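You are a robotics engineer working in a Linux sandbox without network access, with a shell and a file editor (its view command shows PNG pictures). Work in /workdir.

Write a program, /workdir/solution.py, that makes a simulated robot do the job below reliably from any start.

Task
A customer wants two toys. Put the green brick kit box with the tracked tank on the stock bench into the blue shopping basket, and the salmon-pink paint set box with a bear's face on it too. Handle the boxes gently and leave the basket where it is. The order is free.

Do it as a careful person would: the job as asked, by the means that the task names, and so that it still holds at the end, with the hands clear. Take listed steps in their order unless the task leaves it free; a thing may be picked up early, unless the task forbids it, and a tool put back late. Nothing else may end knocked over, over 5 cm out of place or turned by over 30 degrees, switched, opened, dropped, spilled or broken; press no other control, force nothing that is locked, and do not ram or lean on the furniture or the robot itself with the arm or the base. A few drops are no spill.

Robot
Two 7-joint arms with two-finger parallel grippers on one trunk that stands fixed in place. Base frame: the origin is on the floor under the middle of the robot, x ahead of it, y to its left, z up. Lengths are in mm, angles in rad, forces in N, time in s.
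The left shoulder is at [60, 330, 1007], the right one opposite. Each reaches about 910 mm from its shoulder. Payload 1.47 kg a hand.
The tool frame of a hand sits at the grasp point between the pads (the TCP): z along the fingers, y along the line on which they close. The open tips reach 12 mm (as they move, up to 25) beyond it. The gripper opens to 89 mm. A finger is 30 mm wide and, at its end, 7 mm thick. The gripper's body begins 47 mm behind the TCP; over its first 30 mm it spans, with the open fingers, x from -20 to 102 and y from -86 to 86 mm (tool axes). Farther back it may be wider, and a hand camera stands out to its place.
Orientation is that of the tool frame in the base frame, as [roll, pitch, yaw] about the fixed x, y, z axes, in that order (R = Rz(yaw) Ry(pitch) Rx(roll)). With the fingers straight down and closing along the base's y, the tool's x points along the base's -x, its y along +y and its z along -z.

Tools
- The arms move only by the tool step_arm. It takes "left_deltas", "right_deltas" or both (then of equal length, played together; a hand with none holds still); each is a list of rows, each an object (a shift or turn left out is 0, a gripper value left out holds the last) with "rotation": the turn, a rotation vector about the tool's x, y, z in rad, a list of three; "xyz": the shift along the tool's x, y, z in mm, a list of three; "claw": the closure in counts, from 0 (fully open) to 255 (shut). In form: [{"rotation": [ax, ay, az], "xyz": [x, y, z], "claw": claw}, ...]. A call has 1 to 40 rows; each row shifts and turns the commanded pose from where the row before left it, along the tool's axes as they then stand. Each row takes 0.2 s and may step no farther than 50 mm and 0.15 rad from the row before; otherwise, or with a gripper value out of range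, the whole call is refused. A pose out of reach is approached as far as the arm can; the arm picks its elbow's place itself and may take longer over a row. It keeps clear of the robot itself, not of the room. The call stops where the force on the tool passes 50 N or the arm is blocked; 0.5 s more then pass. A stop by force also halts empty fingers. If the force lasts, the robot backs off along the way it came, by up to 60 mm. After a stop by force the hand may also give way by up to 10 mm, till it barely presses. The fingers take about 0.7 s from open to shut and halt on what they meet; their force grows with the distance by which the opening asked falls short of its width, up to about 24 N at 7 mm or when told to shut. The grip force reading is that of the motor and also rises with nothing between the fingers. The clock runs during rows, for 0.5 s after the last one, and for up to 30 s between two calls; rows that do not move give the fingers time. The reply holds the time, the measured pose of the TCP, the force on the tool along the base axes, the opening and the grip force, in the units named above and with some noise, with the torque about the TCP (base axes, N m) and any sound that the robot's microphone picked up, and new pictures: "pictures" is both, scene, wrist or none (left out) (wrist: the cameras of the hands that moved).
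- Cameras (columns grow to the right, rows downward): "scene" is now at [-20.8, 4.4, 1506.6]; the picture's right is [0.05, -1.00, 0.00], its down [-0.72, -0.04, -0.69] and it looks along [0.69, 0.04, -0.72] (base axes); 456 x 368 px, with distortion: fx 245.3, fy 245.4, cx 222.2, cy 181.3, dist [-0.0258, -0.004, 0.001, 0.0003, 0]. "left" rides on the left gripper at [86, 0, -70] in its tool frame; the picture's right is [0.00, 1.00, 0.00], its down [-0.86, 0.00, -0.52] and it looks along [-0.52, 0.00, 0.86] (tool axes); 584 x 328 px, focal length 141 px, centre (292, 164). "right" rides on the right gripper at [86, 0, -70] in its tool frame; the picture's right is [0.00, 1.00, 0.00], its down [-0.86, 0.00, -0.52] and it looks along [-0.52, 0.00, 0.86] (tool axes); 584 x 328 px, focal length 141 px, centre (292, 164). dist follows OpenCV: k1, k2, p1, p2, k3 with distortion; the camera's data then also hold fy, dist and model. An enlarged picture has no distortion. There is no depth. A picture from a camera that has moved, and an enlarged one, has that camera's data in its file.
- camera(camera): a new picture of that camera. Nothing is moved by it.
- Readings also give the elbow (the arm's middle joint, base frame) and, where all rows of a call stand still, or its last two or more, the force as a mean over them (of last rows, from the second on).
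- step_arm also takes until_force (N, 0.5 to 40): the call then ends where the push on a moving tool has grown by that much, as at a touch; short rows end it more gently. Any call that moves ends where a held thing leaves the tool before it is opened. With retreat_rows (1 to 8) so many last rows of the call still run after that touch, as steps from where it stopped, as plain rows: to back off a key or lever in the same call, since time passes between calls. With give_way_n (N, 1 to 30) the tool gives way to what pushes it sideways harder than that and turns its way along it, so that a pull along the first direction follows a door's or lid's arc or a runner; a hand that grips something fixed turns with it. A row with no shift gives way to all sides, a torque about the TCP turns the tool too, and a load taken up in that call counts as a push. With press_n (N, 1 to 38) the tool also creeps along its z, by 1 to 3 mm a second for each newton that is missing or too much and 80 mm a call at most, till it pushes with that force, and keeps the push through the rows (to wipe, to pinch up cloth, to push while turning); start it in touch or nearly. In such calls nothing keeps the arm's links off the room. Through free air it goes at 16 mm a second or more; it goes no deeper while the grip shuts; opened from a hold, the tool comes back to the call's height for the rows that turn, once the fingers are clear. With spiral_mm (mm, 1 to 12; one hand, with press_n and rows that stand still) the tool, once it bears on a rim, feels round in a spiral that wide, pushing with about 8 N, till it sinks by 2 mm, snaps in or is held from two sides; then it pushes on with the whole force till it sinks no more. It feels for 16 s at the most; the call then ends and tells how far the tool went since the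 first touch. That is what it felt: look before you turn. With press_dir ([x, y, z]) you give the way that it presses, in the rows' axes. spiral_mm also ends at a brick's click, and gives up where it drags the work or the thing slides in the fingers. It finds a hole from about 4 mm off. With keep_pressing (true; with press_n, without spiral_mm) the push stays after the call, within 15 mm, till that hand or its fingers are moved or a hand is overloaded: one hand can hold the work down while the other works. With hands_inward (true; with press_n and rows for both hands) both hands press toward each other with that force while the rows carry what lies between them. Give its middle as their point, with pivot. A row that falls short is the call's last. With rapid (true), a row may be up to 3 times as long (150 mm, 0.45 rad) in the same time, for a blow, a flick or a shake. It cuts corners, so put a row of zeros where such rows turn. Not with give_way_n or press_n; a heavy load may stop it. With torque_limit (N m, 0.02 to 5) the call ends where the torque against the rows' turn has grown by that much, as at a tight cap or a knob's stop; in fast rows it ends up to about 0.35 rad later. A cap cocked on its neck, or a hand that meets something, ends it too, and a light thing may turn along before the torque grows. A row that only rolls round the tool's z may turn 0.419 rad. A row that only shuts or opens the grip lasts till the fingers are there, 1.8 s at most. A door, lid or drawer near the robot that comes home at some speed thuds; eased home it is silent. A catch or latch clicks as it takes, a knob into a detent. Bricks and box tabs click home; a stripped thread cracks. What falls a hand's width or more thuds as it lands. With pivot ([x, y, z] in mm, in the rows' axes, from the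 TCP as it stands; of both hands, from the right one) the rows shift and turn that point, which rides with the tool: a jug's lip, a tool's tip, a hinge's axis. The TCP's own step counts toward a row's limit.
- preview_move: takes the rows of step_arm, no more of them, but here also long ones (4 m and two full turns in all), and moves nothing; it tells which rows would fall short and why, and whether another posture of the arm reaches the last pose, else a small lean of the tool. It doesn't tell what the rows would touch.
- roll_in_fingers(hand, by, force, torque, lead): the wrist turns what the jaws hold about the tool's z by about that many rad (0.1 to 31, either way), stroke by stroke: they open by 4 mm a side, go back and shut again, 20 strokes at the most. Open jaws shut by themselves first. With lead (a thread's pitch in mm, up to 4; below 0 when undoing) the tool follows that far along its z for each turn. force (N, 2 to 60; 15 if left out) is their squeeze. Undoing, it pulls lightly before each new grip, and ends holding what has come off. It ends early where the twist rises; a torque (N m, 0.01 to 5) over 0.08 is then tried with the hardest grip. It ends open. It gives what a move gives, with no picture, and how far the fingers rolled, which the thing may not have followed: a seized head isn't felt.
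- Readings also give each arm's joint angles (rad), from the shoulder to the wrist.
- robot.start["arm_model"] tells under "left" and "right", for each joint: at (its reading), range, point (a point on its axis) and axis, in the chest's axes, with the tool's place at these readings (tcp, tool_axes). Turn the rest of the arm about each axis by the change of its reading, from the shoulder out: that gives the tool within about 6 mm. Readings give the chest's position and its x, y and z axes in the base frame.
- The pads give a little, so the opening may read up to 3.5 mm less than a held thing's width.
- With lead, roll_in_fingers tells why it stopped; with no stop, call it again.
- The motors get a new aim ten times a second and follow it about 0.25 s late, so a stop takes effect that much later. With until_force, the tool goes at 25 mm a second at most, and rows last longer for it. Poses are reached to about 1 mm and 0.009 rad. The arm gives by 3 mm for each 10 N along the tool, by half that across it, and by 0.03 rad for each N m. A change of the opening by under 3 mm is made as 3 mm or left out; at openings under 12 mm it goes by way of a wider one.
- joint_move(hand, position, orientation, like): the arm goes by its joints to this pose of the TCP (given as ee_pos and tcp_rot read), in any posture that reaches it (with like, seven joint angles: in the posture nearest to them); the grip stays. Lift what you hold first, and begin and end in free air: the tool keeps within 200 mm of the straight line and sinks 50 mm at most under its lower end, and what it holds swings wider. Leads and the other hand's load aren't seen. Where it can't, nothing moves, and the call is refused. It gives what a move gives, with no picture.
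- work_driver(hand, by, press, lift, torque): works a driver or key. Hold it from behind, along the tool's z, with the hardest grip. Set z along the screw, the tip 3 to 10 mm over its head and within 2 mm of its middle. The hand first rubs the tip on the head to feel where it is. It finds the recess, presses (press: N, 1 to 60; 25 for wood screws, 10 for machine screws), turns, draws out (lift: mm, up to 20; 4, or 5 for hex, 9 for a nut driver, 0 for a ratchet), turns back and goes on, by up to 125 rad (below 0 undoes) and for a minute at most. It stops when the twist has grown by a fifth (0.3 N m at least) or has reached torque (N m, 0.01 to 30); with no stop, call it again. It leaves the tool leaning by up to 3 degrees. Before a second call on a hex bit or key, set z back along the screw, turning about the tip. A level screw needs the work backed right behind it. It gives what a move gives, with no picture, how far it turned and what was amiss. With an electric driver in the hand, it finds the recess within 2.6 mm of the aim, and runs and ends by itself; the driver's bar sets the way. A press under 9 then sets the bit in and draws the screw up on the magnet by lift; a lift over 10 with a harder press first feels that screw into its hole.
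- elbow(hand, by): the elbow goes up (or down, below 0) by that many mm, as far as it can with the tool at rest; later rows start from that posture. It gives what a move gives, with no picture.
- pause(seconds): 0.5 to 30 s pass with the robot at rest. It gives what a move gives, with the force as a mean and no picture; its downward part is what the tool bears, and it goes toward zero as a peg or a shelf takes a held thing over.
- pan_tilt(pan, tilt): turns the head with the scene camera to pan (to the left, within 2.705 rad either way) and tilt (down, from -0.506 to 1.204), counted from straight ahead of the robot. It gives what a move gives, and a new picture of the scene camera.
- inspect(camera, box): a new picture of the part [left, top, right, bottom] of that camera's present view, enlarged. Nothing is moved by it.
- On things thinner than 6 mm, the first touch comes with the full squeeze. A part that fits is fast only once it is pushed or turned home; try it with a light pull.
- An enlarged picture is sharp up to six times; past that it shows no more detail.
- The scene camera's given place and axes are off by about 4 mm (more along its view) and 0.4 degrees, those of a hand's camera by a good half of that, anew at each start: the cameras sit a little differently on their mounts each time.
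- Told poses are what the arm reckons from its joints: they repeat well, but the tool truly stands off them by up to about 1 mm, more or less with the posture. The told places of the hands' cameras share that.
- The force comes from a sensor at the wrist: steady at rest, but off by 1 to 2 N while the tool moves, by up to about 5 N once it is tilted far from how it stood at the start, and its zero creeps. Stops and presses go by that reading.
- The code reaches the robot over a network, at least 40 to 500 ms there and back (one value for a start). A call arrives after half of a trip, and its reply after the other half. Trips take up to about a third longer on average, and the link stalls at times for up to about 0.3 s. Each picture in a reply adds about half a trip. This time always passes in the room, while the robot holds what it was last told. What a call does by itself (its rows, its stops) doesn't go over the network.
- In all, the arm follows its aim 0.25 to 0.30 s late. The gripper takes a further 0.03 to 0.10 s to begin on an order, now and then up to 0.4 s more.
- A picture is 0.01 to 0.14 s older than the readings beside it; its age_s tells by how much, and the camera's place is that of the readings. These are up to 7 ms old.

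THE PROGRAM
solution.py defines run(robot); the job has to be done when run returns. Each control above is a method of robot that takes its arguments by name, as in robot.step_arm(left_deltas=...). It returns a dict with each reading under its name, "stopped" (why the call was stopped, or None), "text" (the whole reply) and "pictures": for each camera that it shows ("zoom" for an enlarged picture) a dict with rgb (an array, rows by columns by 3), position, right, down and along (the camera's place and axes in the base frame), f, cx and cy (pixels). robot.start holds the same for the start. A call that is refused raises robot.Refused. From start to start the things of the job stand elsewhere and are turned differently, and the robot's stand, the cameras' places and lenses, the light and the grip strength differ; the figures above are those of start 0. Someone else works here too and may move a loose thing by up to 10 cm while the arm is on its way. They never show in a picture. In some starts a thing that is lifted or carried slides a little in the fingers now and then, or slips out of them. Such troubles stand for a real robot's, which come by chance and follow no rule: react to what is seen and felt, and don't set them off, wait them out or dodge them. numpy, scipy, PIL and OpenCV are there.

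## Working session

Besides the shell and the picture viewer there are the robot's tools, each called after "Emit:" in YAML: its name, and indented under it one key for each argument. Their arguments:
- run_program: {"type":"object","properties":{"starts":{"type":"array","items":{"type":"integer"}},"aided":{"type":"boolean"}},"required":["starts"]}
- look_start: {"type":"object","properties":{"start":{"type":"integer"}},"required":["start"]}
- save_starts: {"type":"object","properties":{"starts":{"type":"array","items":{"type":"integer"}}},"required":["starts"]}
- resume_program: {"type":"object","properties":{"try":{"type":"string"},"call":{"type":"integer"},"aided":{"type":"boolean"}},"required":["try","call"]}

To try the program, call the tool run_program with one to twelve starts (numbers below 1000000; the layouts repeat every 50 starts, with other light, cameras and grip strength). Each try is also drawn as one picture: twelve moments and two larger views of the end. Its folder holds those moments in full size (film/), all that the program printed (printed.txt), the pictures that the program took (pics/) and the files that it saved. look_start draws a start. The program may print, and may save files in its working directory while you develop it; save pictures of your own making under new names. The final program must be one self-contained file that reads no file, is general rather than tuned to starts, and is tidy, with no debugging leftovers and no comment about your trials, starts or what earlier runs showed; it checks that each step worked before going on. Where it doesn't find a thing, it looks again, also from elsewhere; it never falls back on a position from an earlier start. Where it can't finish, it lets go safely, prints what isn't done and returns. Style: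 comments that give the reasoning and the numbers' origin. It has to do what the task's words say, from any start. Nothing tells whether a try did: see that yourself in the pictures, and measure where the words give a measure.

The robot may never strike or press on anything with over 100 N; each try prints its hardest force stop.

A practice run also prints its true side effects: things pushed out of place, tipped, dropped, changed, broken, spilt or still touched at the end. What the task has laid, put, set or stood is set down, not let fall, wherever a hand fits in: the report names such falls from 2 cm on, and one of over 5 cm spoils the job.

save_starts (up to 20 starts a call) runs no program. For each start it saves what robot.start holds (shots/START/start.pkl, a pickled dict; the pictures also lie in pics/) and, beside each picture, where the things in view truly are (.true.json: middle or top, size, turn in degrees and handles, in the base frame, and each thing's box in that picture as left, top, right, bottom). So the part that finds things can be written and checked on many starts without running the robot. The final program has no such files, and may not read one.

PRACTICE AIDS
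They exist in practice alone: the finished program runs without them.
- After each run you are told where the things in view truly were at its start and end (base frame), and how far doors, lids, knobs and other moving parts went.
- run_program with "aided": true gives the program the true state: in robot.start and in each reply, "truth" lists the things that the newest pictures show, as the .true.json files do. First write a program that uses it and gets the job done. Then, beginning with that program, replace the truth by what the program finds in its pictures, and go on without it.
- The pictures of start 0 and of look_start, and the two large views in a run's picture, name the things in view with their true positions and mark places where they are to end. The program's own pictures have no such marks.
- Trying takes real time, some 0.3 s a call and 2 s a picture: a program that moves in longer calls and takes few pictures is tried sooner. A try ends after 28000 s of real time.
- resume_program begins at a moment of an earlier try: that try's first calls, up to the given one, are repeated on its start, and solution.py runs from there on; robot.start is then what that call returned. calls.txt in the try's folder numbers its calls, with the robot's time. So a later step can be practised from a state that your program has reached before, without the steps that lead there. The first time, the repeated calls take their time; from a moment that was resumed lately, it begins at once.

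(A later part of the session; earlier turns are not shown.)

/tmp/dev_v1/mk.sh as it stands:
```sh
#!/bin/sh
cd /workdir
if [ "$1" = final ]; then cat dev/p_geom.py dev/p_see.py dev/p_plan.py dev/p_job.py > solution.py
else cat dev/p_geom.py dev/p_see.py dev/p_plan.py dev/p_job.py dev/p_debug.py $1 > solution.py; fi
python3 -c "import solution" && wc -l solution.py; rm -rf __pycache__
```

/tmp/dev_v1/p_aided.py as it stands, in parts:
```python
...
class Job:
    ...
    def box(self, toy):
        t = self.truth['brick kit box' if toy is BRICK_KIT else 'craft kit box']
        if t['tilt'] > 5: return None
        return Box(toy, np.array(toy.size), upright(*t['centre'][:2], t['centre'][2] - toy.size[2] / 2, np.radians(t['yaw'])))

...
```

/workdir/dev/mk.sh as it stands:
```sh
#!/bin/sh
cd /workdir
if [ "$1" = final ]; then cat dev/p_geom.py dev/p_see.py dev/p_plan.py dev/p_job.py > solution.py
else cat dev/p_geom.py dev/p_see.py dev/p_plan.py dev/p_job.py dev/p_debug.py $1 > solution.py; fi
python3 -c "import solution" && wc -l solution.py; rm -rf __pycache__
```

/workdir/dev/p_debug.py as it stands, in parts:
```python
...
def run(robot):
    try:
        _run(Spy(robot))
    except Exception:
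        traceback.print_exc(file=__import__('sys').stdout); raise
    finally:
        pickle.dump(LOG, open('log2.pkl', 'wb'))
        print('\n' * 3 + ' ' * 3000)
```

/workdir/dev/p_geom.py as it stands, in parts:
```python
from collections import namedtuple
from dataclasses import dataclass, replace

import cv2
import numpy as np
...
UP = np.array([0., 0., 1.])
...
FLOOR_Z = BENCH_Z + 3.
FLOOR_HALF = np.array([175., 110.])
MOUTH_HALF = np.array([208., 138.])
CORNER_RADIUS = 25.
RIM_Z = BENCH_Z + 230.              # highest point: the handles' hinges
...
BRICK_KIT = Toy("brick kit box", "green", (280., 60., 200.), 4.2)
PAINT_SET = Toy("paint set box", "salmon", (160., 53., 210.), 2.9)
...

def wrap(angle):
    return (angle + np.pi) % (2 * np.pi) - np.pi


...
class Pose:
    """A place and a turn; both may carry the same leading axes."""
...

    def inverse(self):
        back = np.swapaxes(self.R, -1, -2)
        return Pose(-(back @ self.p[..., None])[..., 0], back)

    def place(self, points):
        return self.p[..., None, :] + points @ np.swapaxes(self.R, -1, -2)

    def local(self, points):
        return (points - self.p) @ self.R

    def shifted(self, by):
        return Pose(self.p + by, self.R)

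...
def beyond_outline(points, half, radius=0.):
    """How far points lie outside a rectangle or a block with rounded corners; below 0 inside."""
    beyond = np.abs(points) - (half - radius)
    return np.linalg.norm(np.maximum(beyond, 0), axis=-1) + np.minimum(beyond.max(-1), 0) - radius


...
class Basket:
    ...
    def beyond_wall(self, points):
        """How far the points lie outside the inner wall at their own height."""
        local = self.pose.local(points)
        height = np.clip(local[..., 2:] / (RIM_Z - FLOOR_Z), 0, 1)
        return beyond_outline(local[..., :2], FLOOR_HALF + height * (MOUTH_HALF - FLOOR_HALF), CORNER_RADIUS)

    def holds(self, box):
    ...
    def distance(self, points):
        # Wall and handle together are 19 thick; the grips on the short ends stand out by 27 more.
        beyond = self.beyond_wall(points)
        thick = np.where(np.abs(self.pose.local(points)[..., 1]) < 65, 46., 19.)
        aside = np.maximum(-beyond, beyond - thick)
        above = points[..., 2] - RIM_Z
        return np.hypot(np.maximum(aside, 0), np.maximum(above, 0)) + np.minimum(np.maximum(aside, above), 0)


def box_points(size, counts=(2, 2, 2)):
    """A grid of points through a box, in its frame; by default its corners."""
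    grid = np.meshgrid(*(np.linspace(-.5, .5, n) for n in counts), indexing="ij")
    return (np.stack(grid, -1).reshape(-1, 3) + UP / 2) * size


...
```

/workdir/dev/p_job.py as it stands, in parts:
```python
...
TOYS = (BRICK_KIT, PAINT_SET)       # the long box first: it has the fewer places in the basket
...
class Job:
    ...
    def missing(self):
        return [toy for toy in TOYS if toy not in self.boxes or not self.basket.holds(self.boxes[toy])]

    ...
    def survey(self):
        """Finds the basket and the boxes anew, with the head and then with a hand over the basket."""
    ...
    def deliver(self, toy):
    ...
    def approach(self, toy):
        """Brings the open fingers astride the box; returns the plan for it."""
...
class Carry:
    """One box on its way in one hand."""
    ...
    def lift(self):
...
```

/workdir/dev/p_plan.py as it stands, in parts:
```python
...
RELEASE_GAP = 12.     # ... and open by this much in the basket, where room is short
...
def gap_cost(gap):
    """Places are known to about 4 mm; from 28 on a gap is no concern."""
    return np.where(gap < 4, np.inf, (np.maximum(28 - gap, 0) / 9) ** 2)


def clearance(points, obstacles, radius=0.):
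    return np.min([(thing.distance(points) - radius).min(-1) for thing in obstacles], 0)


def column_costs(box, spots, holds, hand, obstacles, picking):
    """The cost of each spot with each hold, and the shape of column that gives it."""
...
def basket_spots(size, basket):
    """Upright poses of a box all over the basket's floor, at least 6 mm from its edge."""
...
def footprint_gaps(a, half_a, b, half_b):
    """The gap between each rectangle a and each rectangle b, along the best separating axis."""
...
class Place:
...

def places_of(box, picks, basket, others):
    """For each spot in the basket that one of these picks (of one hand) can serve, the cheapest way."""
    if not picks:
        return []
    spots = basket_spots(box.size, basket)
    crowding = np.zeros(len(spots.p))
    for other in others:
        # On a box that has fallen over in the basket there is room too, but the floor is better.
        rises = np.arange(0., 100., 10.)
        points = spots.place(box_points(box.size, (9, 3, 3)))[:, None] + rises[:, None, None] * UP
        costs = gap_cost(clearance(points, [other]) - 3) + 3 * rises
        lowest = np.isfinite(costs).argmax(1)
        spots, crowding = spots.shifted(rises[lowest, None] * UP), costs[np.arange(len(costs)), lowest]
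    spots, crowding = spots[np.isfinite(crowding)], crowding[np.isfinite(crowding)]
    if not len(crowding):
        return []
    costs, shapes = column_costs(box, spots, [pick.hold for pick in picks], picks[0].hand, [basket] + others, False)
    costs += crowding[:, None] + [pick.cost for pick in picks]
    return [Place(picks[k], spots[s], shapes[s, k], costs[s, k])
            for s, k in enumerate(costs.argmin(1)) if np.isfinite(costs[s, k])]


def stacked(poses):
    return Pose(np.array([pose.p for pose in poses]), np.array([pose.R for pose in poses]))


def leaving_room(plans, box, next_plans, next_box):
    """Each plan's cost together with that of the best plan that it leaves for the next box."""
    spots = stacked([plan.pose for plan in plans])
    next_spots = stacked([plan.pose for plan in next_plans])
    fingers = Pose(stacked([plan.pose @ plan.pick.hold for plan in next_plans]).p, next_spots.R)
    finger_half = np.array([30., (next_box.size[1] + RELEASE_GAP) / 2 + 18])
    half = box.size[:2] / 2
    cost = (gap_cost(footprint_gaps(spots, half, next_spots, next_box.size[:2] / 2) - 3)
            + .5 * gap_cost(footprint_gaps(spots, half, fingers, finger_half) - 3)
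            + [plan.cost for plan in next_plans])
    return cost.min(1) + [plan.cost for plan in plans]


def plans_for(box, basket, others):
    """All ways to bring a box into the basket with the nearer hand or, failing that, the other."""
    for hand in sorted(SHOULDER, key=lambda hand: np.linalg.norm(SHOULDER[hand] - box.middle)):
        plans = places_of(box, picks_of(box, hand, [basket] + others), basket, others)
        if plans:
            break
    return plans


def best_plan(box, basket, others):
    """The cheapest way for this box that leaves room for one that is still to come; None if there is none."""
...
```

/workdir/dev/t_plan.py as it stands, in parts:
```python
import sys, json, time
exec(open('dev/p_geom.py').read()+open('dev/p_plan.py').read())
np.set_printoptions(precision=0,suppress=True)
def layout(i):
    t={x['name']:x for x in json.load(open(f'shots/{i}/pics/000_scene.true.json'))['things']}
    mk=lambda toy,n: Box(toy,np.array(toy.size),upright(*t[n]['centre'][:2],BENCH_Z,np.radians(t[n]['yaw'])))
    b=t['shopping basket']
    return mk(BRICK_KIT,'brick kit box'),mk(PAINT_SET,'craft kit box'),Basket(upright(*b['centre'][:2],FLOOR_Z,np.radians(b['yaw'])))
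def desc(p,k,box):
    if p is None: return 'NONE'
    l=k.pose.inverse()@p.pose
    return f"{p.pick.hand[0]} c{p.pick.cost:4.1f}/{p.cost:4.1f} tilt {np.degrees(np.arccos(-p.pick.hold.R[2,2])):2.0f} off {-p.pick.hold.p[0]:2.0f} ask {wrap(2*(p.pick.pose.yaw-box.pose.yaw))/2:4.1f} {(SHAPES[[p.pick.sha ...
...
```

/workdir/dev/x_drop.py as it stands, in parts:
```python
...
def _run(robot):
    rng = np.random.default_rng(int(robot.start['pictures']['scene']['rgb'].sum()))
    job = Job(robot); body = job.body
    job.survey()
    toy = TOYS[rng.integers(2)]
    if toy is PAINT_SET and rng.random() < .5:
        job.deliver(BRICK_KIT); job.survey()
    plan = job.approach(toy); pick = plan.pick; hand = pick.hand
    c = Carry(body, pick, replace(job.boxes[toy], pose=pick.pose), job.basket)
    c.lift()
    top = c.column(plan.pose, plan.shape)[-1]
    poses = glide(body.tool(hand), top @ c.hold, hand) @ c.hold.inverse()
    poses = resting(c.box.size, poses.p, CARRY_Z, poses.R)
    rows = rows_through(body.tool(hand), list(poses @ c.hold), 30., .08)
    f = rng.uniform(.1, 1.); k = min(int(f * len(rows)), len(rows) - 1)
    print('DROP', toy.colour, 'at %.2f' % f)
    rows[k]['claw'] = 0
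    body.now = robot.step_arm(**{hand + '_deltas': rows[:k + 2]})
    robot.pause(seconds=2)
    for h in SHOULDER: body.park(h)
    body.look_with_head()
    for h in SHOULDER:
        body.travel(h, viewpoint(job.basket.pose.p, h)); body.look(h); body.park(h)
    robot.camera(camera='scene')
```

Emit:
run_program:
  starts: [100,101,102,103,104,105,106,108,110,112,113,114]
  aided: true

```text
start 100: the program did not end by itself; ended at 13 s after 5 calls; force stops 0; side effects: none; picture: runs/012_start100/film.png
truly, at the start (base frame, mm): brick kit box middle [568.0, -272.0, 900.0], turned -178.0 degrees; shopping basket middle [819.0, -45.0, 908.0], turned 179.0 degrees; craft kit box middle [695.0, 316.0, 905.0], turned 19.0 degrees; right basket handle middle [653.0, -42.0, 1021.0], turned to -0.0 degrees (shut 0.0, open 97.0)
truly, at the end (base frame, mm): brick kit box middle [568.0, -272.0, 900.0], turned -178.0 degrees; shopping basket middle [819.0, -45.0, 908.0], turned 179.0 degrees; craft kit box middle [695.0, 316.0, 905.0], turned 19.0 degrees; right basket handle middle [653.0, -42.0, 1021.0], turned to -0.0 degrees (shut 0.0, open 97.0); left basket handle middle [985.0, -49.0, 1021.0], turned to -0.0 degrees (shut 0.0, open 97.0)
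truly, parts that move: right basket handle turns from 0 (shut) to 97 (open) degrees: -0 at the start, -0 to -0 on the way, -0 at the end; left basket handle turns from 0 (shut) to 97 (open) degrees: -0 at the start, -0 to -0 on the way, -0 at the end
  1    3.2 l park<survey<w<_run         [330, 520, 1270] F [0.3, 0.5, -1.2] w 88.8 0.0 el [-43, 281, 1282] q7 -0.6 
  2    6.2 r park<survey<w<_run         [330, -520, 1270] F [0.0, 0.1, -0.1] w 88.8 0.1 el [-43, -280, 1282] q7 -0.6 
        truth [('brick', [568.0, -272.0, 900.0], -178.0, 0), ('shopp', [819.0, -45.0, 908.0], 179.0, 0), ('craft', [695.0, 316.0, 905.0], 19.0, 0)]
        handles 298/983 [760.1  15.1 803. ] yaw -92.3 tilt 0
        handles 537/983 [827.5 -53.8 803. ] yaw -1.4 tilt 0
        handles 298/983 [760.3  15.2 803. ] yaw 87.6 tilt 0
  4   12.8 r travel<survey<w<_run       [743, -84, 1231] F [0.4, 0.2, -0.4] w 88.8 0.1 el [245, -293, 1237] q7 0.1 
        truth [('brick', [568.0, -272.0, 900.0], -178.0, 0), ('shopp', [819.0, -45.0, 908.0], 179.0, 0), ('craft', [695.0, 316.0, 905.0], 19.0, 0)]
        handles 918/1070 [816.7 -45.6 803. ] yaw -1.1 tilt 0
        agree 0.47 green 2v [ 575.4 -278.7  900. ] yaw -178.6 tilt 0 h200
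        agree 0.47 green 2v [ 575.4 -278.7  900. ] yaw -178.6 tilt 0 h200
        agree 0.46 green 2v [ 575.5 -278.8  900. ] yaw -178.0 tilt 0 h200
        agree 0.77 salmon 2v [694.8 310.2 905. ] yaw 17.4 tilt 0 h210
        agree 0.77 salmon 2v [694.8 310.2 905. ] yaw 17.4 tilt 0 h210
        agree 0.78 salmon 2v [694.5 309.9 905. ] yaw 19.1 tilt 0 h210
SURVEY basket [816.7 -45.6 803. ] yaw -1.1 tilt 0 | green [ 575.5 -278.8  900. ] yaw -178.0 tilt 0 h200 | salmon [694.5 309.9 905. ] yaw 19.1 tilt 0 h210

start 101: the program ran to its end; ended at 93 s after 31 calls; force stops 0; side effects: kit tank was dropped, not set down; brick kit box was let fall 31 cm into its place; picture: runs/012_start101/film.png
truly, at the start (base frame, mm): brick kit box middle [843.0, -351.0, 900.0], turned 164.0 degrees; shopping basket middle [526.0, -27.0, 908.0], turned 178.0 degrees; craft kit box middle [464.0, 338.0, 905.0], turned -14.0 degrees; right basket handle middle [360.0, -20.0, 1021.0], turned to -0.0 degrees (shut 0.0, open 97.0); left basket handle middle [692.0, -34.0, 1021.0], turned to -0.0 degrees (shut 0.0, open 97.0); sticky hand toy middle [455.0, -520.0, 814.0], turned -90.0 degrees
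truly, at the end (base frame, mm): brick kit box middle [619.0, -430.0, 856.0], turned 170.0 degrees; shopping basket middle [526.0, -27.0, 908.0], turned 178.0 degrees; craft kit box middle [464.0, 338.0, 905.0], turned -14.0 degrees
truly, parts that move: right basket handle turns from 0 (shut) to 97 (open) degrees: -0 at the start, -0 to -0 on the way, -0 at the end; left basket handle turns from 0 (shut) to 97 (open) degrees: -0 at the start, -0 to -0 on the way, -0 at the end

start 102: the program crashed; ended at 94 s after 25 calls; force stops 0; side effects: none; picture: runs/012_start102/film.png
truly, at the start (base frame, mm): brick kit box middle [729.0, -336.0, 900.0], turned -150.0 degrees; shopping basket middle [650.0, -50.0, 908.0], turned 0.0 degrees; craft kit box middle [629.0, 210.0, 905.0], turned 104.0 degrees; left basket handle middle [484.0, -50.0, 1021.0], turned to -0.0 degrees (shut 0.0, open 97.0)
truly, at the end (base frame, mm): brick kit box middle [725.0, -335.0, 900.0], turned -150.0 degrees; shopping basket middle [650.0, -50.0, 908.0], turned 0.0 degrees; craft kit box middle [629.0, 210.0, 905.0], turned 104.0 degrees; right basket handle middle [816.0, -50.0, 1021.0], turned to -0.0 degrees (shut 0.0, open 97.0); blow pipe toy middle [665.0, -559.0, 823.0], turned -92.0 degrees; bouncy ball pack middle [853.0, -504.0, 814.0], turned -93.0 degrees; left basket handle middle [484.0, -50.0, 1021.0], turned to -0.0 degrees (shut 0.0, open 97.0); sticky hand toy middle [455.0, -520.0, 814.0], turned -90.0 degrees
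truly, parts that move: left basket handle turns from 0 (shut) to 97 (open) degrees: -0 at the start, -0 to -0 on the way, -0 at the end; right basket handle turns from 0 (shut) to 97 (open) degrees: -0 at the start, -0 to -0 on the way, -0 at the end
                                                                                                                                                                                                                                                                                                                                                                                                                                                                                                                                                                                                                                                                                                                                                                                                                                                                                                                                                                                                                                                                                                                                                                                                                                                                                                                                                                                                                                                                                                                                                                                                                                                                                                                                                      
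Traceback (most recent call last):
  File "solution.py", line 1033, in run
    _run(Spy(robot))
    ~~~~^^^^^^^^^^^^
  File "solution.py", line 1050, in _run
    c.lift()
    ~~~~~~^^
  File "solution.py", line 942, in lift
    if not (self.follow(self.way_up[:1].shifted(15 * UP), step=8.) and self.follow(self.way_up[1:], step=25.)):
                                                                       ~~~~~~~~~~~^^^^^^^^^^^^^^^^^^^^^^^^^^^
  File "solution.py", line 921, in follow
    raise Trouble(f"the {self.box.toy.name} slipped out")
<run_path>.Trouble: the brick kit box slipped out

start 103: the program did not end by itself; ended at 12 s after 5 calls; force stops 0; side effects: none; picture: runs/012_start103/film.png
truly, at the start (base frame, mm): brick kit box middle [482.0, -221.0, 900.0], turned 180.0 degrees; shopping basket middle [739.0, 139.0, 908.0], turned 77.0 degrees; craft kit box middle [473.0, 292.0, 905.0], turned 81.0 degrees; left basket handle middle [702.0, -23.0, 1021.0], turned to -0.0 degrees (shut 0.0, open 97.0)
truly, at the end (base frame, mm): brick kit box middle [482.0, -221.0, 900.0], turned 180.0 degrees; shopping basket middle [739.0, 139.0, 908.0], turned 77.0 degrees; craft kit box middle [473.0, 292.0, 905.0], turned 81.0 degrees; left basket handle middle [702.0, -23.0, 1021.0], turned to -0.0 degrees (shut 0.0, open 97.0); right basket handle middle [776.0, 301.0, 1021.0], turned to -0.0 degrees (shut 0.0, open 97.0)
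truly, parts that move: left basket handle turns from 0 (shut) to 97 (open) degrees: -0 at the start, -0 to -0 on the way, -0 at the end; right basket handle turns from 0 (shut) to 97 (open) degrees: -0 at the start, -0 to -0 on the way, -0 at the end
  1    3.0 l park<survey<w<_run         [330, 520, 1270] F [-0.5, 0.2, 1.2] w 88.8 0.0 el [-43, 279, 1282] q7 -0.6 
  2    6.0 r park<survey<w<_run         [330, -520, 1269] F [-0.1, -0.1, 0.1] w 88.8 0.1 el [-43, -279, 1282] q7 -0.6 
        truth [('brick', [482.0, -221.0, 900.0], 180.0, 0), ('shopp', [739.0, 139.0, 908.0], 77.0, 0), ('craft', [473.0, 292.0, 905.0], 81.0, 0)]
        handles 366/1072 [726.9 131.5 803. ] yaw -97.1 tilt 0
        handles 244/1072 [786.9  48.7 803. ] yaw -12.7 tilt 0
        handles 486/1072 [736.2 128.8 803. ] yaw 76.7 tilt 0
  4   12.2 r travel<survey<w<_run       [663, 77, 1230] F [0.0, -0.5, 0.6] w 88.8 0.0 el [239, -257, 1233] q7 0.2 
        truth [('brick', [482.0, -221.0, 900.0], 180.0, 0), ('shopp', [739.0, 139.0, 908.0], 77.0, 0), ('craft', [473.0, 292.0, 905.0], 81.0, 0)]
        handles 961/1165 [740.4 140.5 803. ] yaw 77.2 tilt 0
        agree 0.51 green 2v [ 481.4 -227.6  900. ] yaw -0.2 tilt 0 h200
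        agree 0.51 green 2v [ 481.4 -227.6  900. ] yaw -0.2 tilt 0 h200
        agree 0.51 green 2v [ 481.2 -227.7  900. ] yaw -0.5 tilt 0 h200
        agree 0.64 salmon 2v [473.6 285.5 905. ] yaw 80.8 tilt 0 h210
        agree 0.64 salmon 2v [473.6 285.5 905. ] yaw 80.8 tilt 0 h210
        agree 0.65 salmon 2v [472.6 284.2 905. ] yaw 79.9 tilt 0 h210
SURVEY basket [740.4 140.5 803. ] yaw 77.2 tilt 0 | green [ 481.2 -227.7  900. ] yaw -0.5 tilt 0 h200 | salmon [472.6 284.2 905. ] yaw 79.9 tilt 0 h210

start 104: the program did not end by itself; ended at 13 s after 5 calls; force stops 0; side effects: none; picture: runs/012_start104/film.png
truly, at the start (base frame, mm): brick kit box middle [685.0, -273.0, 900.0], turned 158.0 degrees; shopping basket middle [799.0, 26.0, 908.0], turned 5.0 degrees; craft kit box middle [698.0, 399.0, 905.0], turned -14.0 degrees; left basket handle middle [634.0, 10.0, 1021.0], turned to -0.0 degrees (shut 0.0, open 97.0)
truly, at the end (base frame, mm): brick kit box middle [685.0, -273.0, 900.0], turned 158.0 degrees; shopping basket middle [799.0, 26.0, 908.0], turned 5.0 degrees; craft kit box middle [698.0, 399.0, 905.0], turned -14.0 degrees; left basket handle middle [634.0, 10.0, 1021.0], turned to -0.0 degrees (shut 0.0, open 97.0); right basket handle middle [964.0, 42.0, 1021.0], turned to -0.0 degrees (shut 0.0, open 97.0)
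truly, parts that move: left basket handle turns from 0 (shut) to 97 (open) degrees: -0 at the start, -0 to -0 on the way, -0 at the end; right basket handle turns from 0 (shut) to 97 (open) degrees: -0 at the start, -0 to -0 on the way, -0 at the end
  1    3.2 l park<survey<w<_run         [330, 520, 1269] F [0.3, -0.1, 0.0] w 88.9 0.1 el [-43, 280, 1282] q7 -0.6 
  2    6.2 r park<survey<w<_run         [329, -520, 1270] F [0.5, -0.2, -1.4] w 88.9 0.1 el [-42, -279, 1282] q7 -0.6 
        truth [('brick', [685.0, -273.0, 900.0], 158.0, 0), ('shopp', [799.0, 26.0, 908.0], 5.0, 0), ('craft', [698.0, 399.0, 905.0], -14.0, 0)]
        handles 219/620 [715.4  80.2 803. ] yaw -85.0 tilt 0
        handles 416/620 [790.4  20.4 803. ] yaw 5.5 tilt 0
        handles 226/620 [781.8  56.6 803. ] yaw 23.1 tilt 0
  4   12.2 r travel<survey<w<_run       [714, -16, 1231] F [0.7, 0.4, -0.9] w 88.9 0.1 el [241, -280, 1238] q7 0.1 
        truth [('brick', [685.0, -273.0, 900.0], 158.0, 0), ('shopp', [799.0, 26.0, 908.0], 5.0, 0), ('craft', [698.0, 399.0, 905.0], -14.0, 0)]
        handles 939/1120 [803.9  24.4 803. ] yaw 5.3 tilt 0
        agree 0.51 green 2v [ 684.6 -282.1  900. ] yaw 157.9 tilt 0 h200
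        agree 0.51 green 2v [ 684.6 -282.1  900. ] yaw 157.9 tilt 0 h200
        agree 0.52 green 2v [ 686.  -280.4  900. ] yaw 159.4 tilt 0 h200
        agree 0.78 salmon 2v [701.5 397.  905. ] yaw 165.5 tilt 0 h210
        agree 0.78 salmon 2v [701.5 397.  905. ] yaw 165.5 tilt 0 h210
        agree 0.78 salmon 2v [700.5 397.7 905. ] yaw 165.0 tilt 0 h210
SURVEY basket [803.9  24.4 803. ] yaw 5.3 tilt 0 | green [ 686.  -280.4  900. ] yaw 159.4 tilt 0 h200 | salmon [700.5 397.7 905. ] yaw 165.0 tilt 0 h210

start 105: the program ran to its end; ended at 89 s after 31 calls; force stops 0; side effects: kit tank was dropped, not set down; brick kit box was let fall 28 cm into its place; picture: runs/012_start105/film.png
truly, at the start (base frame, mm): brick kit box middle [375.0, -364.0, 900.0], turned -174.0 degrees; shopping basket middle [570.0, -4.0, 908.0], turned -6.0 degrees; craft kit box middle [668.0, 330.0, 905.0], turned 19.0 degrees; left basket handle middle [405.0, 13.0, 1021.0], turned to -0.0 degrees (shut 0.0, open 97.0)
truly, at the end (base frame, mm): brick kit box middle [464.0, -300.0, 830.0], turned 178.0 degrees; shopping basket middle [570.0, -4.0, 908.0], turned -6.0 degrees; craft kit box middle [668.0, 330.0, 905.0], turned 19.0 degrees
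truly, parts that move: left basket handle turns from 0 (shut) to 97 (open) degrees: -0 at the start, -0 to -0 on the way, -0 at the end; right basket handle turns from 0 (shut) to 97 (open) degrees: -0 at the start, -0 to -0 on the way, -0 at the end

start 106: the program did not end by itself; ended at 13 s after 5 calls; force stops 0; side effects: none; picture: runs/012_start106/film.png
truly, at the start (base frame, mm): brick kit box middle [575.0, -329.0, 900.0], turned 3.0 degrees; shopping basket middle [717.0, -45.0, 908.0], turned 178.0 degrees; craft kit box middle [596.0, 220.0, 905.0], turned -115.0 degrees; right basket handle middle [551.0, -40.0, 1021.0], turned to -0.0 degrees (shut 0.0, open 97.0)
truly, at the end (base frame, mm): brick kit box middle [575.0, -329.0, 900.0], turned 3.0 degrees; shopping basket middle [717.0, -45.0, 908.0], turned 178.0 degrees; craft kit box middle [596.0, 220.0, 905.0], turned -115.0 degrees; right basket handle middle [551.0, -40.0, 1021.0], turned to -0.0 degrees (shut 0.0, open 97.0); left basket handle middle [883.0, -50.0, 1021.0], turned to -0.0 degrees (shut 0.0, open 97.0)
truly, parts that move: right basket handle turns from 0 (shut) to 97 (open) degrees: -0 at the start, -0 to -0 on the way, -0 at the end; left basket handle turns from 0 (shut) to 97 (open) degrees: -0 at the start, -0 to -0 on the way, -0 at the end
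  1    3.2 l park<survey<w<_run         [330, 520, 1270] F [-1.1, 0.8, 0.3] w 88.8 0.1 el [-43, 280, 1282] q7 -0.6 
  2    6.1 r park<survey<w<_run         [330, -520, 1269] F [-0.1, 0.0, -0.1] w 88.8 0.0 el [-43, -280, 1282] q7 -0.6 
        truth [('brick', [575.0, -329.0, 900.0], 3.0, 0), ('shopp', [717.0, -45.0, 908.0], 178.0, 0), ('craft', [596.0, 220.0, 905.0], -115.0, 0)]
        handles 227/615 [651.2  24.9 803. ] yaw -91.5 tilt 0
        handles 410/615 [720.8 -45.  803. ] yaw -1.6 tilt 0
        handles 227/615 [651.1  25.  803. ] yaw 88.5 tilt 0
  4   12.4 r travel<survey<w<_run       [675, -64, 1229] F [-0.4, -0.1, 0.1] w 88.8 0.1 el [177, -313, 1280] q7 0.1 
        truth [('brick', [575.0, -329.0, 900.0], 3.0, 0), ('shopp', [717.0, -45.0, 908.0], 178.0, 0), ('craft', [596.0, 220.0, 905.0], -115.0, 0)]
        handles 782/924 [715.  -43.3 803. ] yaw -1.8 tilt 0
        agree 0.35 green 2v [ 580.2 -337.4  900. ] yaw -0.9 tilt 0 h200
        agree 0.02 green 2v [810.5 683.2 900. ] yaw 177.0 tilt 0 h200
        agree 0.02 green 2v [884.  681.9 900. ] yaw -1.6 tilt 0 h200
        agree 0.37 green 2v [ 576.  -337.3  900. ] yaw -1.8 tilt 0 h200
        agree 0.35 green 2v [ 580.2 -337.4  900. ] yaw -0.9 tilt 0 h200
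        agree 0.02 green 2v [810.5 683.2 900. ] yaw 177.0 tilt 0 h200
        agree 0.02 green 2v [884.  681.9 900. ] yaw -1.6 tilt 0 h200
        agree 0.37 green 2v [ 576.  -337.3  900. ] yaw -1.8 tilt 0 h200
        agree 0.37 green 2v [ 573.2 -335.5  900. ] yaw -2.3 tilt 0 h200
        agree 0.57 salmon 2v [594.7 216.9 905. ] yaw 66.6 tilt 0 h210
        agree 0.57 salmon 2v [594.7 216.9 905. ] yaw 66.6 tilt 0 h210
        agree 0.57 salmon 2v [595.1 218.7 905. ] yaw 66.2 tilt 0 h210
SURVEY basket [715.  -43.3 803. ] yaw -1.8 tilt 0 | green [ 573.2 -335.5  900. ] yaw -2.3 tilt 0 h200 | salmon [595.1 218.7 905. ] yaw 66.2 tilt 0 h210

start 108: the program did not end by itself; ended at 12 s after 5 calls; force stops 0; side effects: none; picture: runs/012_start108/film.png
truly, at the start (base frame, mm): brick kit box middle [480.0, -346.0, 900.0], turned 25.0 degrees; shopping basket middle [650.0, -50.0, 908.0], turned 0.0 degrees; craft kit box middle [604.0, 418.0, 905.0], turned -30.0 degrees; left basket handle middle [484.0, -50.0, 1021.0], turned to -0.0 degrees (shut 0.0, open 97.0)
truly, at the end (base frame, mm): brick kit box middle [480.0, -346.0, 900.0], turned 25.0 degrees; shopping basket middle [650.0, -50.0, 908.0], turned 0.0 degrees; craft kit box middle [604.0, 418.0, 905.0], turned -30.0 degrees; left basket handle middle [484.0, -50.0, 1021.0], turned to -0.0 degrees (shut 0.0, open 97.0); right basket handle middle [816.0, -50.0, 1021.0], turned to -0.0 degrees (shut 0.0, open 97.0)
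truly, parts that move: left basket handle turns from 0 (shut) to 97 (open) degrees: -0 at the start, -0 to -0 on the way, -0 at the end; right basket handle turns from 0 (shut) to 97 (open) degrees: -0 at the start, -0 to -0 on the way, -0 at the end
  1    3.0 l park<survey<w<_run         [330, 521, 1270] F [-1.0, -0.5, 0.6] w 88.7 0.1 el [-42, 281, 1282] q7 -0.6 
  2    5.9 r park<survey<w<_run         [330, -520, 1270] F [0.2, -0.3, -0.9] w 88.7 0.0 el [-43, -279, 1282] q7 -0.6 
        truth [('brick', [480.0, -346.0, 900.0], 25.0, 0), ('shopp', [650.0, -50.0, 908.0], 0.0, 0), ('craft', [604.0, 418.0, 905.0], -30.0, 0)]
        handles 276/734 [583.5  10.7 803. ] yaw -91.0 tilt 0
        handles 457/734 [654.9 -54.7 803. ] yaw -0.3 tilt 0
        handles 276/734 [583.1  10.9 803. ] yaw 89.2 tilt 0
  4   11.9 r travel<survey<w<_run       [609, -75, 1231] F [0.5, -0.9, -1.7] w 88.7 0.0 el [97, -305, 1301] q7 -0.0 
        truth [('brick', [480.0, -346.0, 900.0], 25.0, 0), ('shopp', [650.0, -50.0, 908.0], 0.0, 0), ('craft', [604.0, 418.0, 905.0], -30.0, 0)]
        handles 711/850 [649.1 -51.2 803. ] yaw 0.3 tilt 0
        agree 0.32 green 2v [ 486.4 -351.5  900. ] yaw 25.2 tilt 0 h200
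        agree 0.02 green 2v [770.  664.3 900. ] yaw 177.7 tilt 0 h200
        agree 0.02 green 2v [918.2 643.8 900. ] yaw 161.7 tilt 0 h200
        agree -0.01 green 2v [1152.2 -688.   900. ] yaw -172.6 tilt 0 h200
        agree 0.32 green 2v [ 486.4 -351.5  900. ] yaw 25.2 tilt 0 h200
        agree 0.02 green 2v [770.  664.3 900. ] yaw 177.7 tilt 0 h200
        agree 0.02 green 2v [918.2 643.8 900. ] yaw 161.7 tilt 0 h200
        agree -0.01 green 2v [1152.2 -688.   900. ] yaw -172.6 tilt 0 h200
        agree 0.33 green 2v [ 482.  -355.8  900. ] yaw 25.2 tilt 0 h200
        agree 0.78 salmon 2v [605.5 413.7 905. ] yaw 149.8 tilt 0 h210
        agree 0.78 salmon 2v [605.5 413.7 905. ] yaw 149.8 tilt 0 h210
        agree 0.77 salmon 2v [602.2 412.2 905. ] yaw 150.6 tilt 0 h210
SURVEY basket [649.1 -51.2 803. ] yaw 0.3 tilt 0 | green [ 482.  -355.8  900. ] yaw 25.2 tilt 0 h200 | salmon [602.2 412.2 905. ] yaw 150.6 tilt 0 h210

start 110: the program did not end by itself; ended at 12 s after 5 calls; force stops 0; side effects: none; picture: runs/012_start110/film.png
truly, at the start (base frame, mm): brick kit box middle [734.0, -266.0, 900.0], turned -159.0 degrees; shopping basket middle [650.0, 0.0, 908.0], turned 0.0 degrees; craft kit box middle [713.0, 294.0, 905.0], turned 80.0 degrees; left basket handle middle [484.0, 0.0, 1021.0], turned to -0.0 degrees (shut 0.0, open 97.0)
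truly, at the end (base frame, mm): brick kit box middle [734.0, -266.0, 900.0], turned -159.0 degrees; shopping basket middle [650.0, 0.0, 908.0], turned 0.0 degrees; craft kit box middle [713.0, 294.0, 905.0], turned 80.0 degrees; left basket handle middle [484.0, 0.0, 1021.0], turned to -0.0 degrees (shut 0.0, open 97.0); right basket handle middle [816.0, 0.0, 1021.0], turned to -0.0 degrees (shut 0.0, open 97.0)
truly, parts that move: left basket handle turns from 0 (shut) to 97 (open) degrees: -0 at the start, -0 to -0 on the way, -0 at the end; right basket handle turns from 0 (shut) to 97 (open) degrees: -0 at the start, -0 to -0 on the way, -0 at the end
  1    3.0 l park<survey<w<_run         [330, 520, 1270] F [-0.3, -0.8, 0.3] w 88.8 0.0 el [-43, 279, 1282] q7 -0.6 
  2    5.9 r park<survey<w<_run         [330, -520, 1270] F [-0.3, -0.6, 1.4] w 88.8 0.1 el [-43, -280, 1282] q7 -0.6 
        truth [('brick', [734.0, -266.0, 900.0], -159.0, 0), ('shopp', [650.0, 0.0, 908.0], 0.0, 0), ('craft', [713.0, 294.0, 905.0], 80.0, 0)]
        handles 259/795 [580.8 -73.3 803. ] yaw -87.8 tilt 0
        handles 513/795 [647.4  -7.  803. ] yaw 0.0 tilt 0
        handles 256/795 [578.   61.5 803. ] yaw 89.4 tilt 0
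  4   12.0 r travel<survey<w<_run       [602, -30, 1228] F [0.1, -0.7, 2.3] w 88.8 0.1 el [114, -306, 1299] q7 0.0 
        truth [('brick', [734.0, -266.0, 900.0], -159.0, 0), ('shopp', [650.0, 0.0, 908.0], 0.0, 0), ('craft', [713.0, 294.0, 905.0], 80.0, 0)]
        handles 853/1114 [652.2   0.8 803. ] yaw -0.4 tilt 0
        agree 0.57 green 2v [ 735.8 -268.2  900. ] yaw 22.0 tilt 0 h200
        agree 0.57 green 2v [ 735.8 -268.2  900. ] yaw 22.0 tilt 0 h200
        agree 0.57 green 2v [ 732.6 -269.7  900. ] yaw 24.2 tilt 0 h200
        agree 0.46 salmon 2v [717.1 290.7 905. ] yaw 80.1 tilt 0 h210
        agree 0.46 salmon 2v [717.1 290.7 905. ] yaw 80.1 tilt 0 h210
        agree 0.47 salmon 2v [714.9 288.9 905. ] yaw 80.4 tilt 0 h210
SURVEY basket [652.2   0.8 803. ] yaw -0.4 tilt 0 | green [ 732.6 -269.7  900. ] yaw 24.2 tilt 0 h200 | salmon [714.9 288.9 905. ] yaw 80.4 tilt 0 h210

start 112: the program did not end by itself; ended at 11 s after 5 calls; force stops 0; side effects: none; picture: runs/012_start112/film.png
truly, at the start (base frame, mm): brick kit box middle [401.0, -437.0, 900.0], turned -8.0 degrees; shopping basket middle [559.0, -58.0, 908.0], turned 4.0 degrees; craft kit box middle [441.0, 206.0, 905.0], turned -141.0 degrees; left basket handle middle [394.0, -70.0, 1021.0], turned to -0.0 degrees (shut 0.0, open 97.0)
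truly, at the end (base frame, mm): brick kit box middle [401.0, -437.0, 900.0], turned -8.0 degrees; shopping basket middle [559.0, -58.0, 908.0], turned 4.0 degrees; craft kit box middle [441.0, 206.0, 905.0], turned -141.0 degrees; left basket handle middle [394.0, -70.0, 1021.0], turned to -0.0 degrees (shut 0.0, open 97.0); right basket handle middle [724.0, -46.0, 1021.0], turned to -0.0 degrees (shut 0.0, open 97.0)
truly, parts that move: left basket handle turns from 0 (shut) to 97 (open) degrees: -0 at the start, -0 to -0 on the way, -0 at the end; right basket handle turns from 0 (shut) to 97 (open) degrees: -0 at the start, -0 to -0 on the way, -0 at the end
  1    2.9 l park<survey<w<_run         [330, 520, 1270] F [-0.3, 0.3, 0.1] w 88.9 0.0 el [-43, 280, 1282] q7 -0.6 
  2    5.7 r park<survey<w<_run         [330, -520, 1270] F [-0.1, 0.2, 0.0] w 88.9 0.0 el [-42, -280, 1282] q7 -0.6 
        truth [('brick', [401.0, -437.0, 900.0], -8.0, 0), ('shopp', [559.0, -58.0, 908.0], 4.0, 0), ('craft', [441.0, 206.0, 905.0], -141.0, 0)]
        handles 374/1112 [ 500.6 -133.5  803. ] yaw -84.5 tilt 0
        handles 821/1112 [564.2 -62.  803. ] yaw 4.3 tilt 0
        handles 397/1112 [562.1 -26.  803. ] yaw 22.9 tilt 0
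  4   10.9 r travel<survey<w<_run       [520, -85, 1229] F [-0.2, -0.4, 0.1] w 88.9 0.0 el [-3, -276, 1293] q7 -0.3 
        truth [('brick', [401.0, -437.0, 900.0], -8.0, 0), ('shopp', [559.0, -58.0, 908.0], 4.0, 0), ('craft', [441.0, 206.0, 905.0], -141.0, 0)]
        handles 794/1016 [559.3 -59.8 803. ] yaw 4.2 tilt 0
        agree 0.52 green 2v [ 405.1 -442.9  900. ] yaw 172.3 tilt 0 h200
        agree 0.52 green 2v [ 405.1 -442.9  900. ] yaw 172.3 tilt 0 h200
        agree 0.53 green 2v [ 406.1 -443.   900. ] yaw 171.3 tilt 0 h200
        agree 0.57 salmon 2v [444.4 201.6 905. ] yaw 40.1 tilt 0 h210
        agree 0.57 salmon 2v [444.4 201.6 905. ] yaw 40.1 tilt 0 h210
        agree 0.57 salmon 2v [445.2 203.1 905. ] yaw 38.7 tilt 0 h210
SURVEY basket [559.3 -59.8 803. ] yaw 4.2 tilt 0 | green [ 406.1 -443.   900. ] yaw 171.3 tilt 0 h200 | salmon [445.2 203.1 905. ] yaw 38.7 tilt 0 h210

start 113: the program ran to its end; ended at 84 s after 31 calls; force stops 0; side effects: kit tank was dropped, not set down; brick kit box was let fall 28 cm into its place; picture: runs/012_start113/film.png
truly, at the start (base frame, mm): brick kit box middle [723.0, -333.0, 900.0], turned 20.0 degrees; shopping basket middle [665.0, -54.0, 908.0], turned -8.0 degrees; craft kit box middle [784.0, 198.0, 905.0], turned 12.0 degrees; left basket handle middle [501.0, -30.0, 1021.0], turned to -0.0 degrees (shut 0.0, open 97.0); sticky hand toy middle [505.0, -520.0, 814.0], turned -90.0 degrees
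truly, at the end (base frame, mm): brick kit box middle [581.0, -486.0, 867.0], turned -44.0 degrees; shopping basket middle [665.0, -54.0, 908.0], turned -8.0 degrees; craft kit box middle [784.0, 198.0, 905.0], turned 12.0 degrees
truly, parts that move: left basket handle turns from 0 (shut) to 97 (open) degrees: -0 at the start, -0 to -0 on the way, -0 at the end; right basket handle turns from 0 (shut) to 97 (open) degrees: -0 at the start, -0 to -0 on the way, -0 at the end

start 114: the program crashed; ended at 116 s after 47 calls; force stops 0; side effects: none; picture: runs/012_start114/film.png
truly, at the start (base frame, mm): brick kit box middle [772.0, -294.0, 900.0], turned -169.0 degrees; shopping basket middle [772.0, 111.0, 908.0], turned -83.0 degrees; craft kit box middle [489.0, 284.0, 905.0], turned -26.0 degrees; sticky hand toy middle [505.0, -470.0, 814.0], turned -90.0 degrees
truly, at the end (base frame, mm): brick kit box middle [771.0, 87.0, 903.0], turned -112.0 degrees; shopping basket middle [772.0, 111.0, 908.0], turned -83.0 degrees; craft kit box middle [491.0, 280.0, 905.0], turned -26.0 degrees; left basket handle middle [751.0, 275.0, 1021.0], turned to -0.0 degrees (shut 0.0, open 97.0); top bench drawer unit drawer middle [621.0, 210.0, 680.0], slid to 0.0 (shut 0.0, open 475.0)
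truly, parts that move: right basket handle turns from 0 (shut) to 97 (open) degrees: -0 at the start, -0 to -0 on the way, -0 at the end; left basket handle turns from 0 (shut) to 97 (open) degrees: -0 at the start, -0 to -0 on the way, -0 at the end; top bench drawer unit drawer slides from 0 (shut) to 475 (open) mm: 0 at the start, 0 to 0 on the way, 0 at the end
                                                                                                                                                                                                                                                                                                                                                                                                                                                                                                                                                                                                                                                                                                                                                                                                                                                                                                                                                                                                                                                                                                                                                                                                                                                                                                                                                                                                                                                                                                                                                                                                                                                                                                                                                      
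Traceback (most recent call last):
  File "solution.py", line 1033, in run
    _run(Spy(robot))
    ~~~~^^^^^^^^^^^^
  File "solution.py", line 1050, in _run
    c.lift()
    ~~~~~~^^
  File "solution.py", line 942, in lift
    if not (self.follow(self.way_up[:1].shifted(15 * UP), step=8.) and self.follow(self.way_up[1:], step=25.)):
                                                                       ~~~~~~~~~~~^^^^^^^^^^^^^^^^^^^^^^^^^^^
  File "solution.py", line 921, in follow
    raise Trouble(f"the {self.box.toy.name} slipped out")
<run_path>.Trouble: the paint set box slipped out
```

```bash
cd /workdir; free -m; cat /sys/fs/cgroup/memory.max /sys/fs/cgroup/memory.events /sys/fs/cgroup/memory.peak 2>/dev/null; dmesg 2>/dev/null | tail -3; export OMP_NUM_THREADS=1; python3 - <<'E'
import sys,resource,time,cProfile,pstats
sys.path.insert(0,'dev')
from t_plan import *
a,b,k=layout(1)
print(len(basket_spots(a.size,k).p),len(basket_spots(b.size,k).p))
pr=cProfile.Profile(); pr.enable(); p=best_plan(a,k,[b]); pr.disable()
print('peak MB',resource.getrusage(resource.RUSAGE_SELF).ru_maxrss/1024)
pstats.Stats(pr).sort_stats('cumtime').print_stats(14)
E
```

```text
               total        used        free      shared  buff/cache   available
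Mem:            3987         339        3567          13         298        3648
Swap:              0           0           0
2086 3484
peak MB 1552.43359375
         110716 function calls in 16.091 seconds

   Ordered by: cumulative time
   List reduced from 147 to 14 due to restriction <14>

   ncalls  tottime  percall  cumtime  percall filename:lineno(function)
        1    0.001    0.001   16.092   16.092 <string>:406(best_plan)
        2    0.000    0.000   15.063    7.532 <string>:397(plans_for)
       56    0.083    0.001   14.628    0.261 <string>:262(column_costs)
        2    0.063    0.032   14.597    7.298 <string>:358(places_of)
      633    0.080    0.000   11.645    0.018 <string>:258(clearance)
      632    1.261    0.002    9.055    0.014 <string>:132(distance)
      633    1.282    0.002    7.033    0.011 <string>:122(beyond_wall)
      933    1.525    0.002    6.345    0.007 <string>:92(beyond_outline)
     5708    5.042    0.001    5.042    0.001 {method 'reduce' of 'numpy.ufunc' objects}
     1107    0.003    0.000    2.720    0.002 {method 'max' of 'numpy.ndarray' objects}
      300    0.152    0.001    2.277    0.008 <string>:105(distance)
     1565    2.214    0.001    2.214    0.001 <string>:72(local)
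```

```bash
cd /workdir; cat > dev/ed.py <<'E'
def sub(f, a, b, n=1):
    s=open(f).read(); assert s.count(a)>=1, (f,a); open(f,'w').write(s.replace(a,b) if n==0 else s.replace(a,b,n))
P='dev/p_plan.py'; G='dev/p_geom.py'; J='dev/p_job.py'; S='dev/p_see.py'; D='dev/p_debug.py'
E
python3 - <<'E'
import sys; sys.path.insert(0,'dev')
from ed import *
sub(G,'from dataclasses import dataclass, replace\n','from dataclasses import dataclass, replace\nfrom functools import reduce\n')
sub(G,'''    beyond = np.abs(points) - (half - radius)
    return np.linalg.norm(np.maximum(beyond, 0), axis=-1) + np.minimum(beyond.max(-1), 0) - radius
''','''    beyond = [np.abs(points[..., k]) - (extent - radius) for k, extent in enumerate(half)]
    outside = np.sqrt(sum(np.maximum(part, 0) ** 2 for part in beyond))
    return outside + np.minimum(reduce(np.maximum, beyond), 0) - radius
''')
sub(G,'''        return (points - self.p) @ self.R
''','''        return (points.reshape(-1, 3) @ self.R - self.p @ self.R).reshape(points.shape)
''')
sub(G,'''        height = np.clip(local[..., 2:] / (RIM_Z - FLOOR_Z), 0, 1)
        return beyond_outline(local[..., :2], FLOOR_HALF + height * (MOUTH_HALF - FLOOR_HALF), CORNER_RADIUS)
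''','''        half = [np.interp(local[..., 2], [0, RIM_Z - FLOOR_Z], ends) for ends in zip(FLOOR_HALF, MOUTH_HALF)]
        return beyond_outline(local, half, CORNER_RADIUS)
''')
sub(G,'''        return np.hypot(np.maximum(aside, 0), np.maximum(above, 0)) + np.minimum(np.maximum(aside, above), 0)''','''        return np.maximum(aside, above)''')
sub(G,'''def wrap(angle):''','''def batches(items, size=100):
    """The items in slices, which keeps the arrays that grow from them small."""
    return [items[k:k + size] for k in range(0, len(items), size)]


def wrap(angle):''')
sub(G,'''    def inverse(self):''','''    def __len__(self):
        return len(self.p)

    def inverse(self):''')
s=open(P).read()
a=s.index('def places_of'); b=s.index('def stacked')
s=s[:a]+'''def clear_of(spots, size, other):
    """The spots that another box leaves, and what their nearness to it costs."""
    # On top of a box that has fallen over in the basket there is room too, but the floor is better.
    rises = np.arange(0., 100., 10.)
    points = spots.place(box_points(size, (9, 3, 3)))[:, None] + rises[:, None, None] * UP
    costs = gap_cost(clearance(points, [other]) - 3) + 3 * rises
    free, lowest = np.isfinite(costs).any(1), np.isfinite(costs).argmax(1)
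    return spots.shifted(rises[lowest, None] * UP)[free], costs[free, lowest[free]]


def places_of(box, picks, basket, others):
    """For each spot in the basket that one of these picks (of one hand) can serve, the cheapest way."""
    places, holds = [], [pick.hold for pick in picks]
    for spots in batches(basket_spots(box.size, basket)) if picks else []:
        spots, crowding = clear_of(spots, box.size, *others) if others else (spots, np.zeros(len(spots)))
        if len(spots):
            costs, shapes = column_costs(box, spots, holds, picks[0].hand, [basket] + others, False)
            costs += crowding[:, None] + [pick.cost for pick in picks]
            places += [Place(picks[k], spots[s], shapes[s, k], costs[s, k])
                       for s, k in enumerate(costs.argmin(1)) if np.isfinite(costs[s, k])]
    return places


'''+s[b:]
a=s.index('    spots = stacked([plan.pose for plan in plans])'); b=s.index('def plans_for')
s=s[:a]+'''    next_spots = stacked([plan.pose for plan in next_plans])
    fingers = Pose(stacked([plan.pose @ plan.pick.hold for plan in next_plans]).p, next_spots.R)
    finger_half = np.array([30., (next_box.size[1] + RELEASE_GAP) / 2 + 18])
    half, later = box.size[:2] / 2, []
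    for spots in batches(stacked([plan.pose for plan in plans])):
        cost = (gap_cost(footprint_gaps(spots, half, next_spots, next_box.size[:2] / 2) - 3)
                + .5 * gap_cost(footprint_gaps(spots, half, fingers, finger_half) - 3))
        later.append((cost + [plan.cost for plan in next_plans]).min(1))
    return np.concatenate(later) + [plan.cost for plan in plans]


'''+s[b:]
open(P,'w').write(s)
E
export OMP_NUM_THREADS=1; cat > dev/t_prof.py <<'E'
import sys,resource,time,cProfile,pstats
sys.path.insert(0,'dev')
from t_plan import *
a,b,k=layout(1)
pr=cProfile.Profile(); pr.enable(); p=best_plan(a,k,[b]); pr.disable()
print('peak MB',resource.getrusage(resource.RUSAGE_SELF).ru_maxrss/1024, desc(p,k,a))
pstats.Stats(pr).sort_stats('cumtime').print_stats(12)
E
python3 dev/t_prof.py | cut -c1-130
```

```text
peak MB 128.6484375 r c 1.9/ 2.3 tilt 38 off  0 ask -0.0 [  0.   0. 150.   0.   0.   0.] [-6. 37.]  180
         681548 function calls (681454 primitive calls) in 7.346 seconds

   Ordered by: cumulative time
   List reduced from 156 to 12 due to restriction <12>

   ncalls  tottime  percall  cumtime  percall filename:lineno(function)
        1    0.000    0.000    7.348    7.348 <string>:417(best_plan)
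        2    0.000    0.000    6.636    3.318 <string>:408(plans_for)
      110    0.082    0.001    6.488    0.059 <string>:272(column_costs)
        2    0.014    0.007    6.350    3.175 <string>:378(places_of)
     4763    0.113    0.000    3.896    0.001 <string>:268(clearance)
     4742    0.342    0.000    2.865    0.001 <string>:142(distance)
     4743    0.048    0.000    1.959    0.000 <string>:132(beyond_wall)
    11025    1.405    0.000    1.422    0.000 <string>:81(local)
    28595    1.008    0.000    1.008    0.000 {method 'reduce' of 'numpy.ufunc' objects}
     6283    0.591    0.000    0.996    0.000 <string>:101(beyond_outline)
     3237    0.837    0.000    0.845    0.000 <string>:78(place)
        1    0.021    0.021    0.712    0.712 <string>:395(leaving_room)
```

```bash
cd /workdir; export OMP_NUM_THREADS=1; (python3 dev/t_plan.py 3 7 9 > /tmp/a.txt & python3 dev/t_plan.py 14 15 0 > /tmp/b.txt; wait); cat /tmp/a.txt /tmp/b.txt | tr -s ' ' | tr -d '[]' | sed 's/\. / /g'
python3 - <<'E'
import sys; sys.path.insert(0,'dev')
from ed import *
X='dev/x_drop.py'
sub(X,'''    toy = TOYS[rng.integers(2)]
    if toy is PAINT_SET and rng.random() < .5:
        job.deliver(BRICK_KIT); job.survey()
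    plan = job.approach(toy); pick = plan.pick; hand = pick.hand
    c = Carry(body, pick, replace(job.boxes[toy], pose=pick.pose), job.basket)
    c.lift()
''','''    toy = TOYS[rng.integers(2)]
    for _ in range(5):
        try:
            if toy is PAINT_SET and BRICK_KIT in job.missing():
                job.deliver(BRICK_KIT); job.survey()
            plan = job.approach(toy); pick = plan.pick; hand = pick.hand
            c = Carry(body, pick, replace(job.boxes[toy], pose=pick.pose), job.basket)
            c.lift()
            break
        except Trouble as t:
            print('Looking again', t); job.survey()
''')
sub(X,'rng.uniform(.1, 1.)','rng.uniform(.45 if toy is BRICK_KIT else .05, 1.)')
sub(D,'''        traceback.print_exc(file=__import__('sys').stdout); raise''','''        traceback.print_exc(file=__import__('sys').stdout)''')
E
dev/mk.sh dev/x_drop.py
```

```text
 3 5s 0s r c 2.6/ 7.0 tilt 38 off 25 ask -0.0  0 0 0 0 20 0 -10 -19 -15 | l c 0.9/ 7.0 tilt 28 off 0 ask 0.0  0 0 0 0 20 0 71 48 -15
 7 4s 1s r c 7.2/21.5 tilt 53 off 50 ask 0.0  0 0 0 3 20 0 -33 -8 -30 | l c 3.0/21.1 tilt 38 off 14 ask 0.0  0 0 0 0 20 0 123 20 -75
 9 6s 1s r c 6.2/ 6.5 tilt 46 off 25 ask 0.0  0 0 50 0 0 0  -6 -37 0 | l c 0.7/ 3.0 tilt 28 off 14 ask -0.0  0 0 0 0 0 50 -59 52 0
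14 5s 0s r c 2.6/10.2 tilt 46 off 25 ask 0.0  0 0 0 0 20 0 27 4 150 | l c 0.6/ 9.3 tilt 15 off 14 ask 0.0  0 0 50 0 20 0 -71 -48 -15
15 6s 1s r c 4.8/ 7.9 tilt 15 off 0 ask 0.0  0 0 100 0 20 0  -5 -37 7 | l c 1.0/ 4.0 tilt 28 off 14 ask -0.0  0 0 0 0 10 0 -59 52 0
 0 5s 0s r c 1.3/ 4.6 tilt 38 off 0 ask 0.0  0 0 0 0 20 0  0 37 -173 | l c 1.1/ 5.2 tilt 28 off 29 ask 0.0  0 0 50 0 20 0  59 -52 180
1080 solution.py
```

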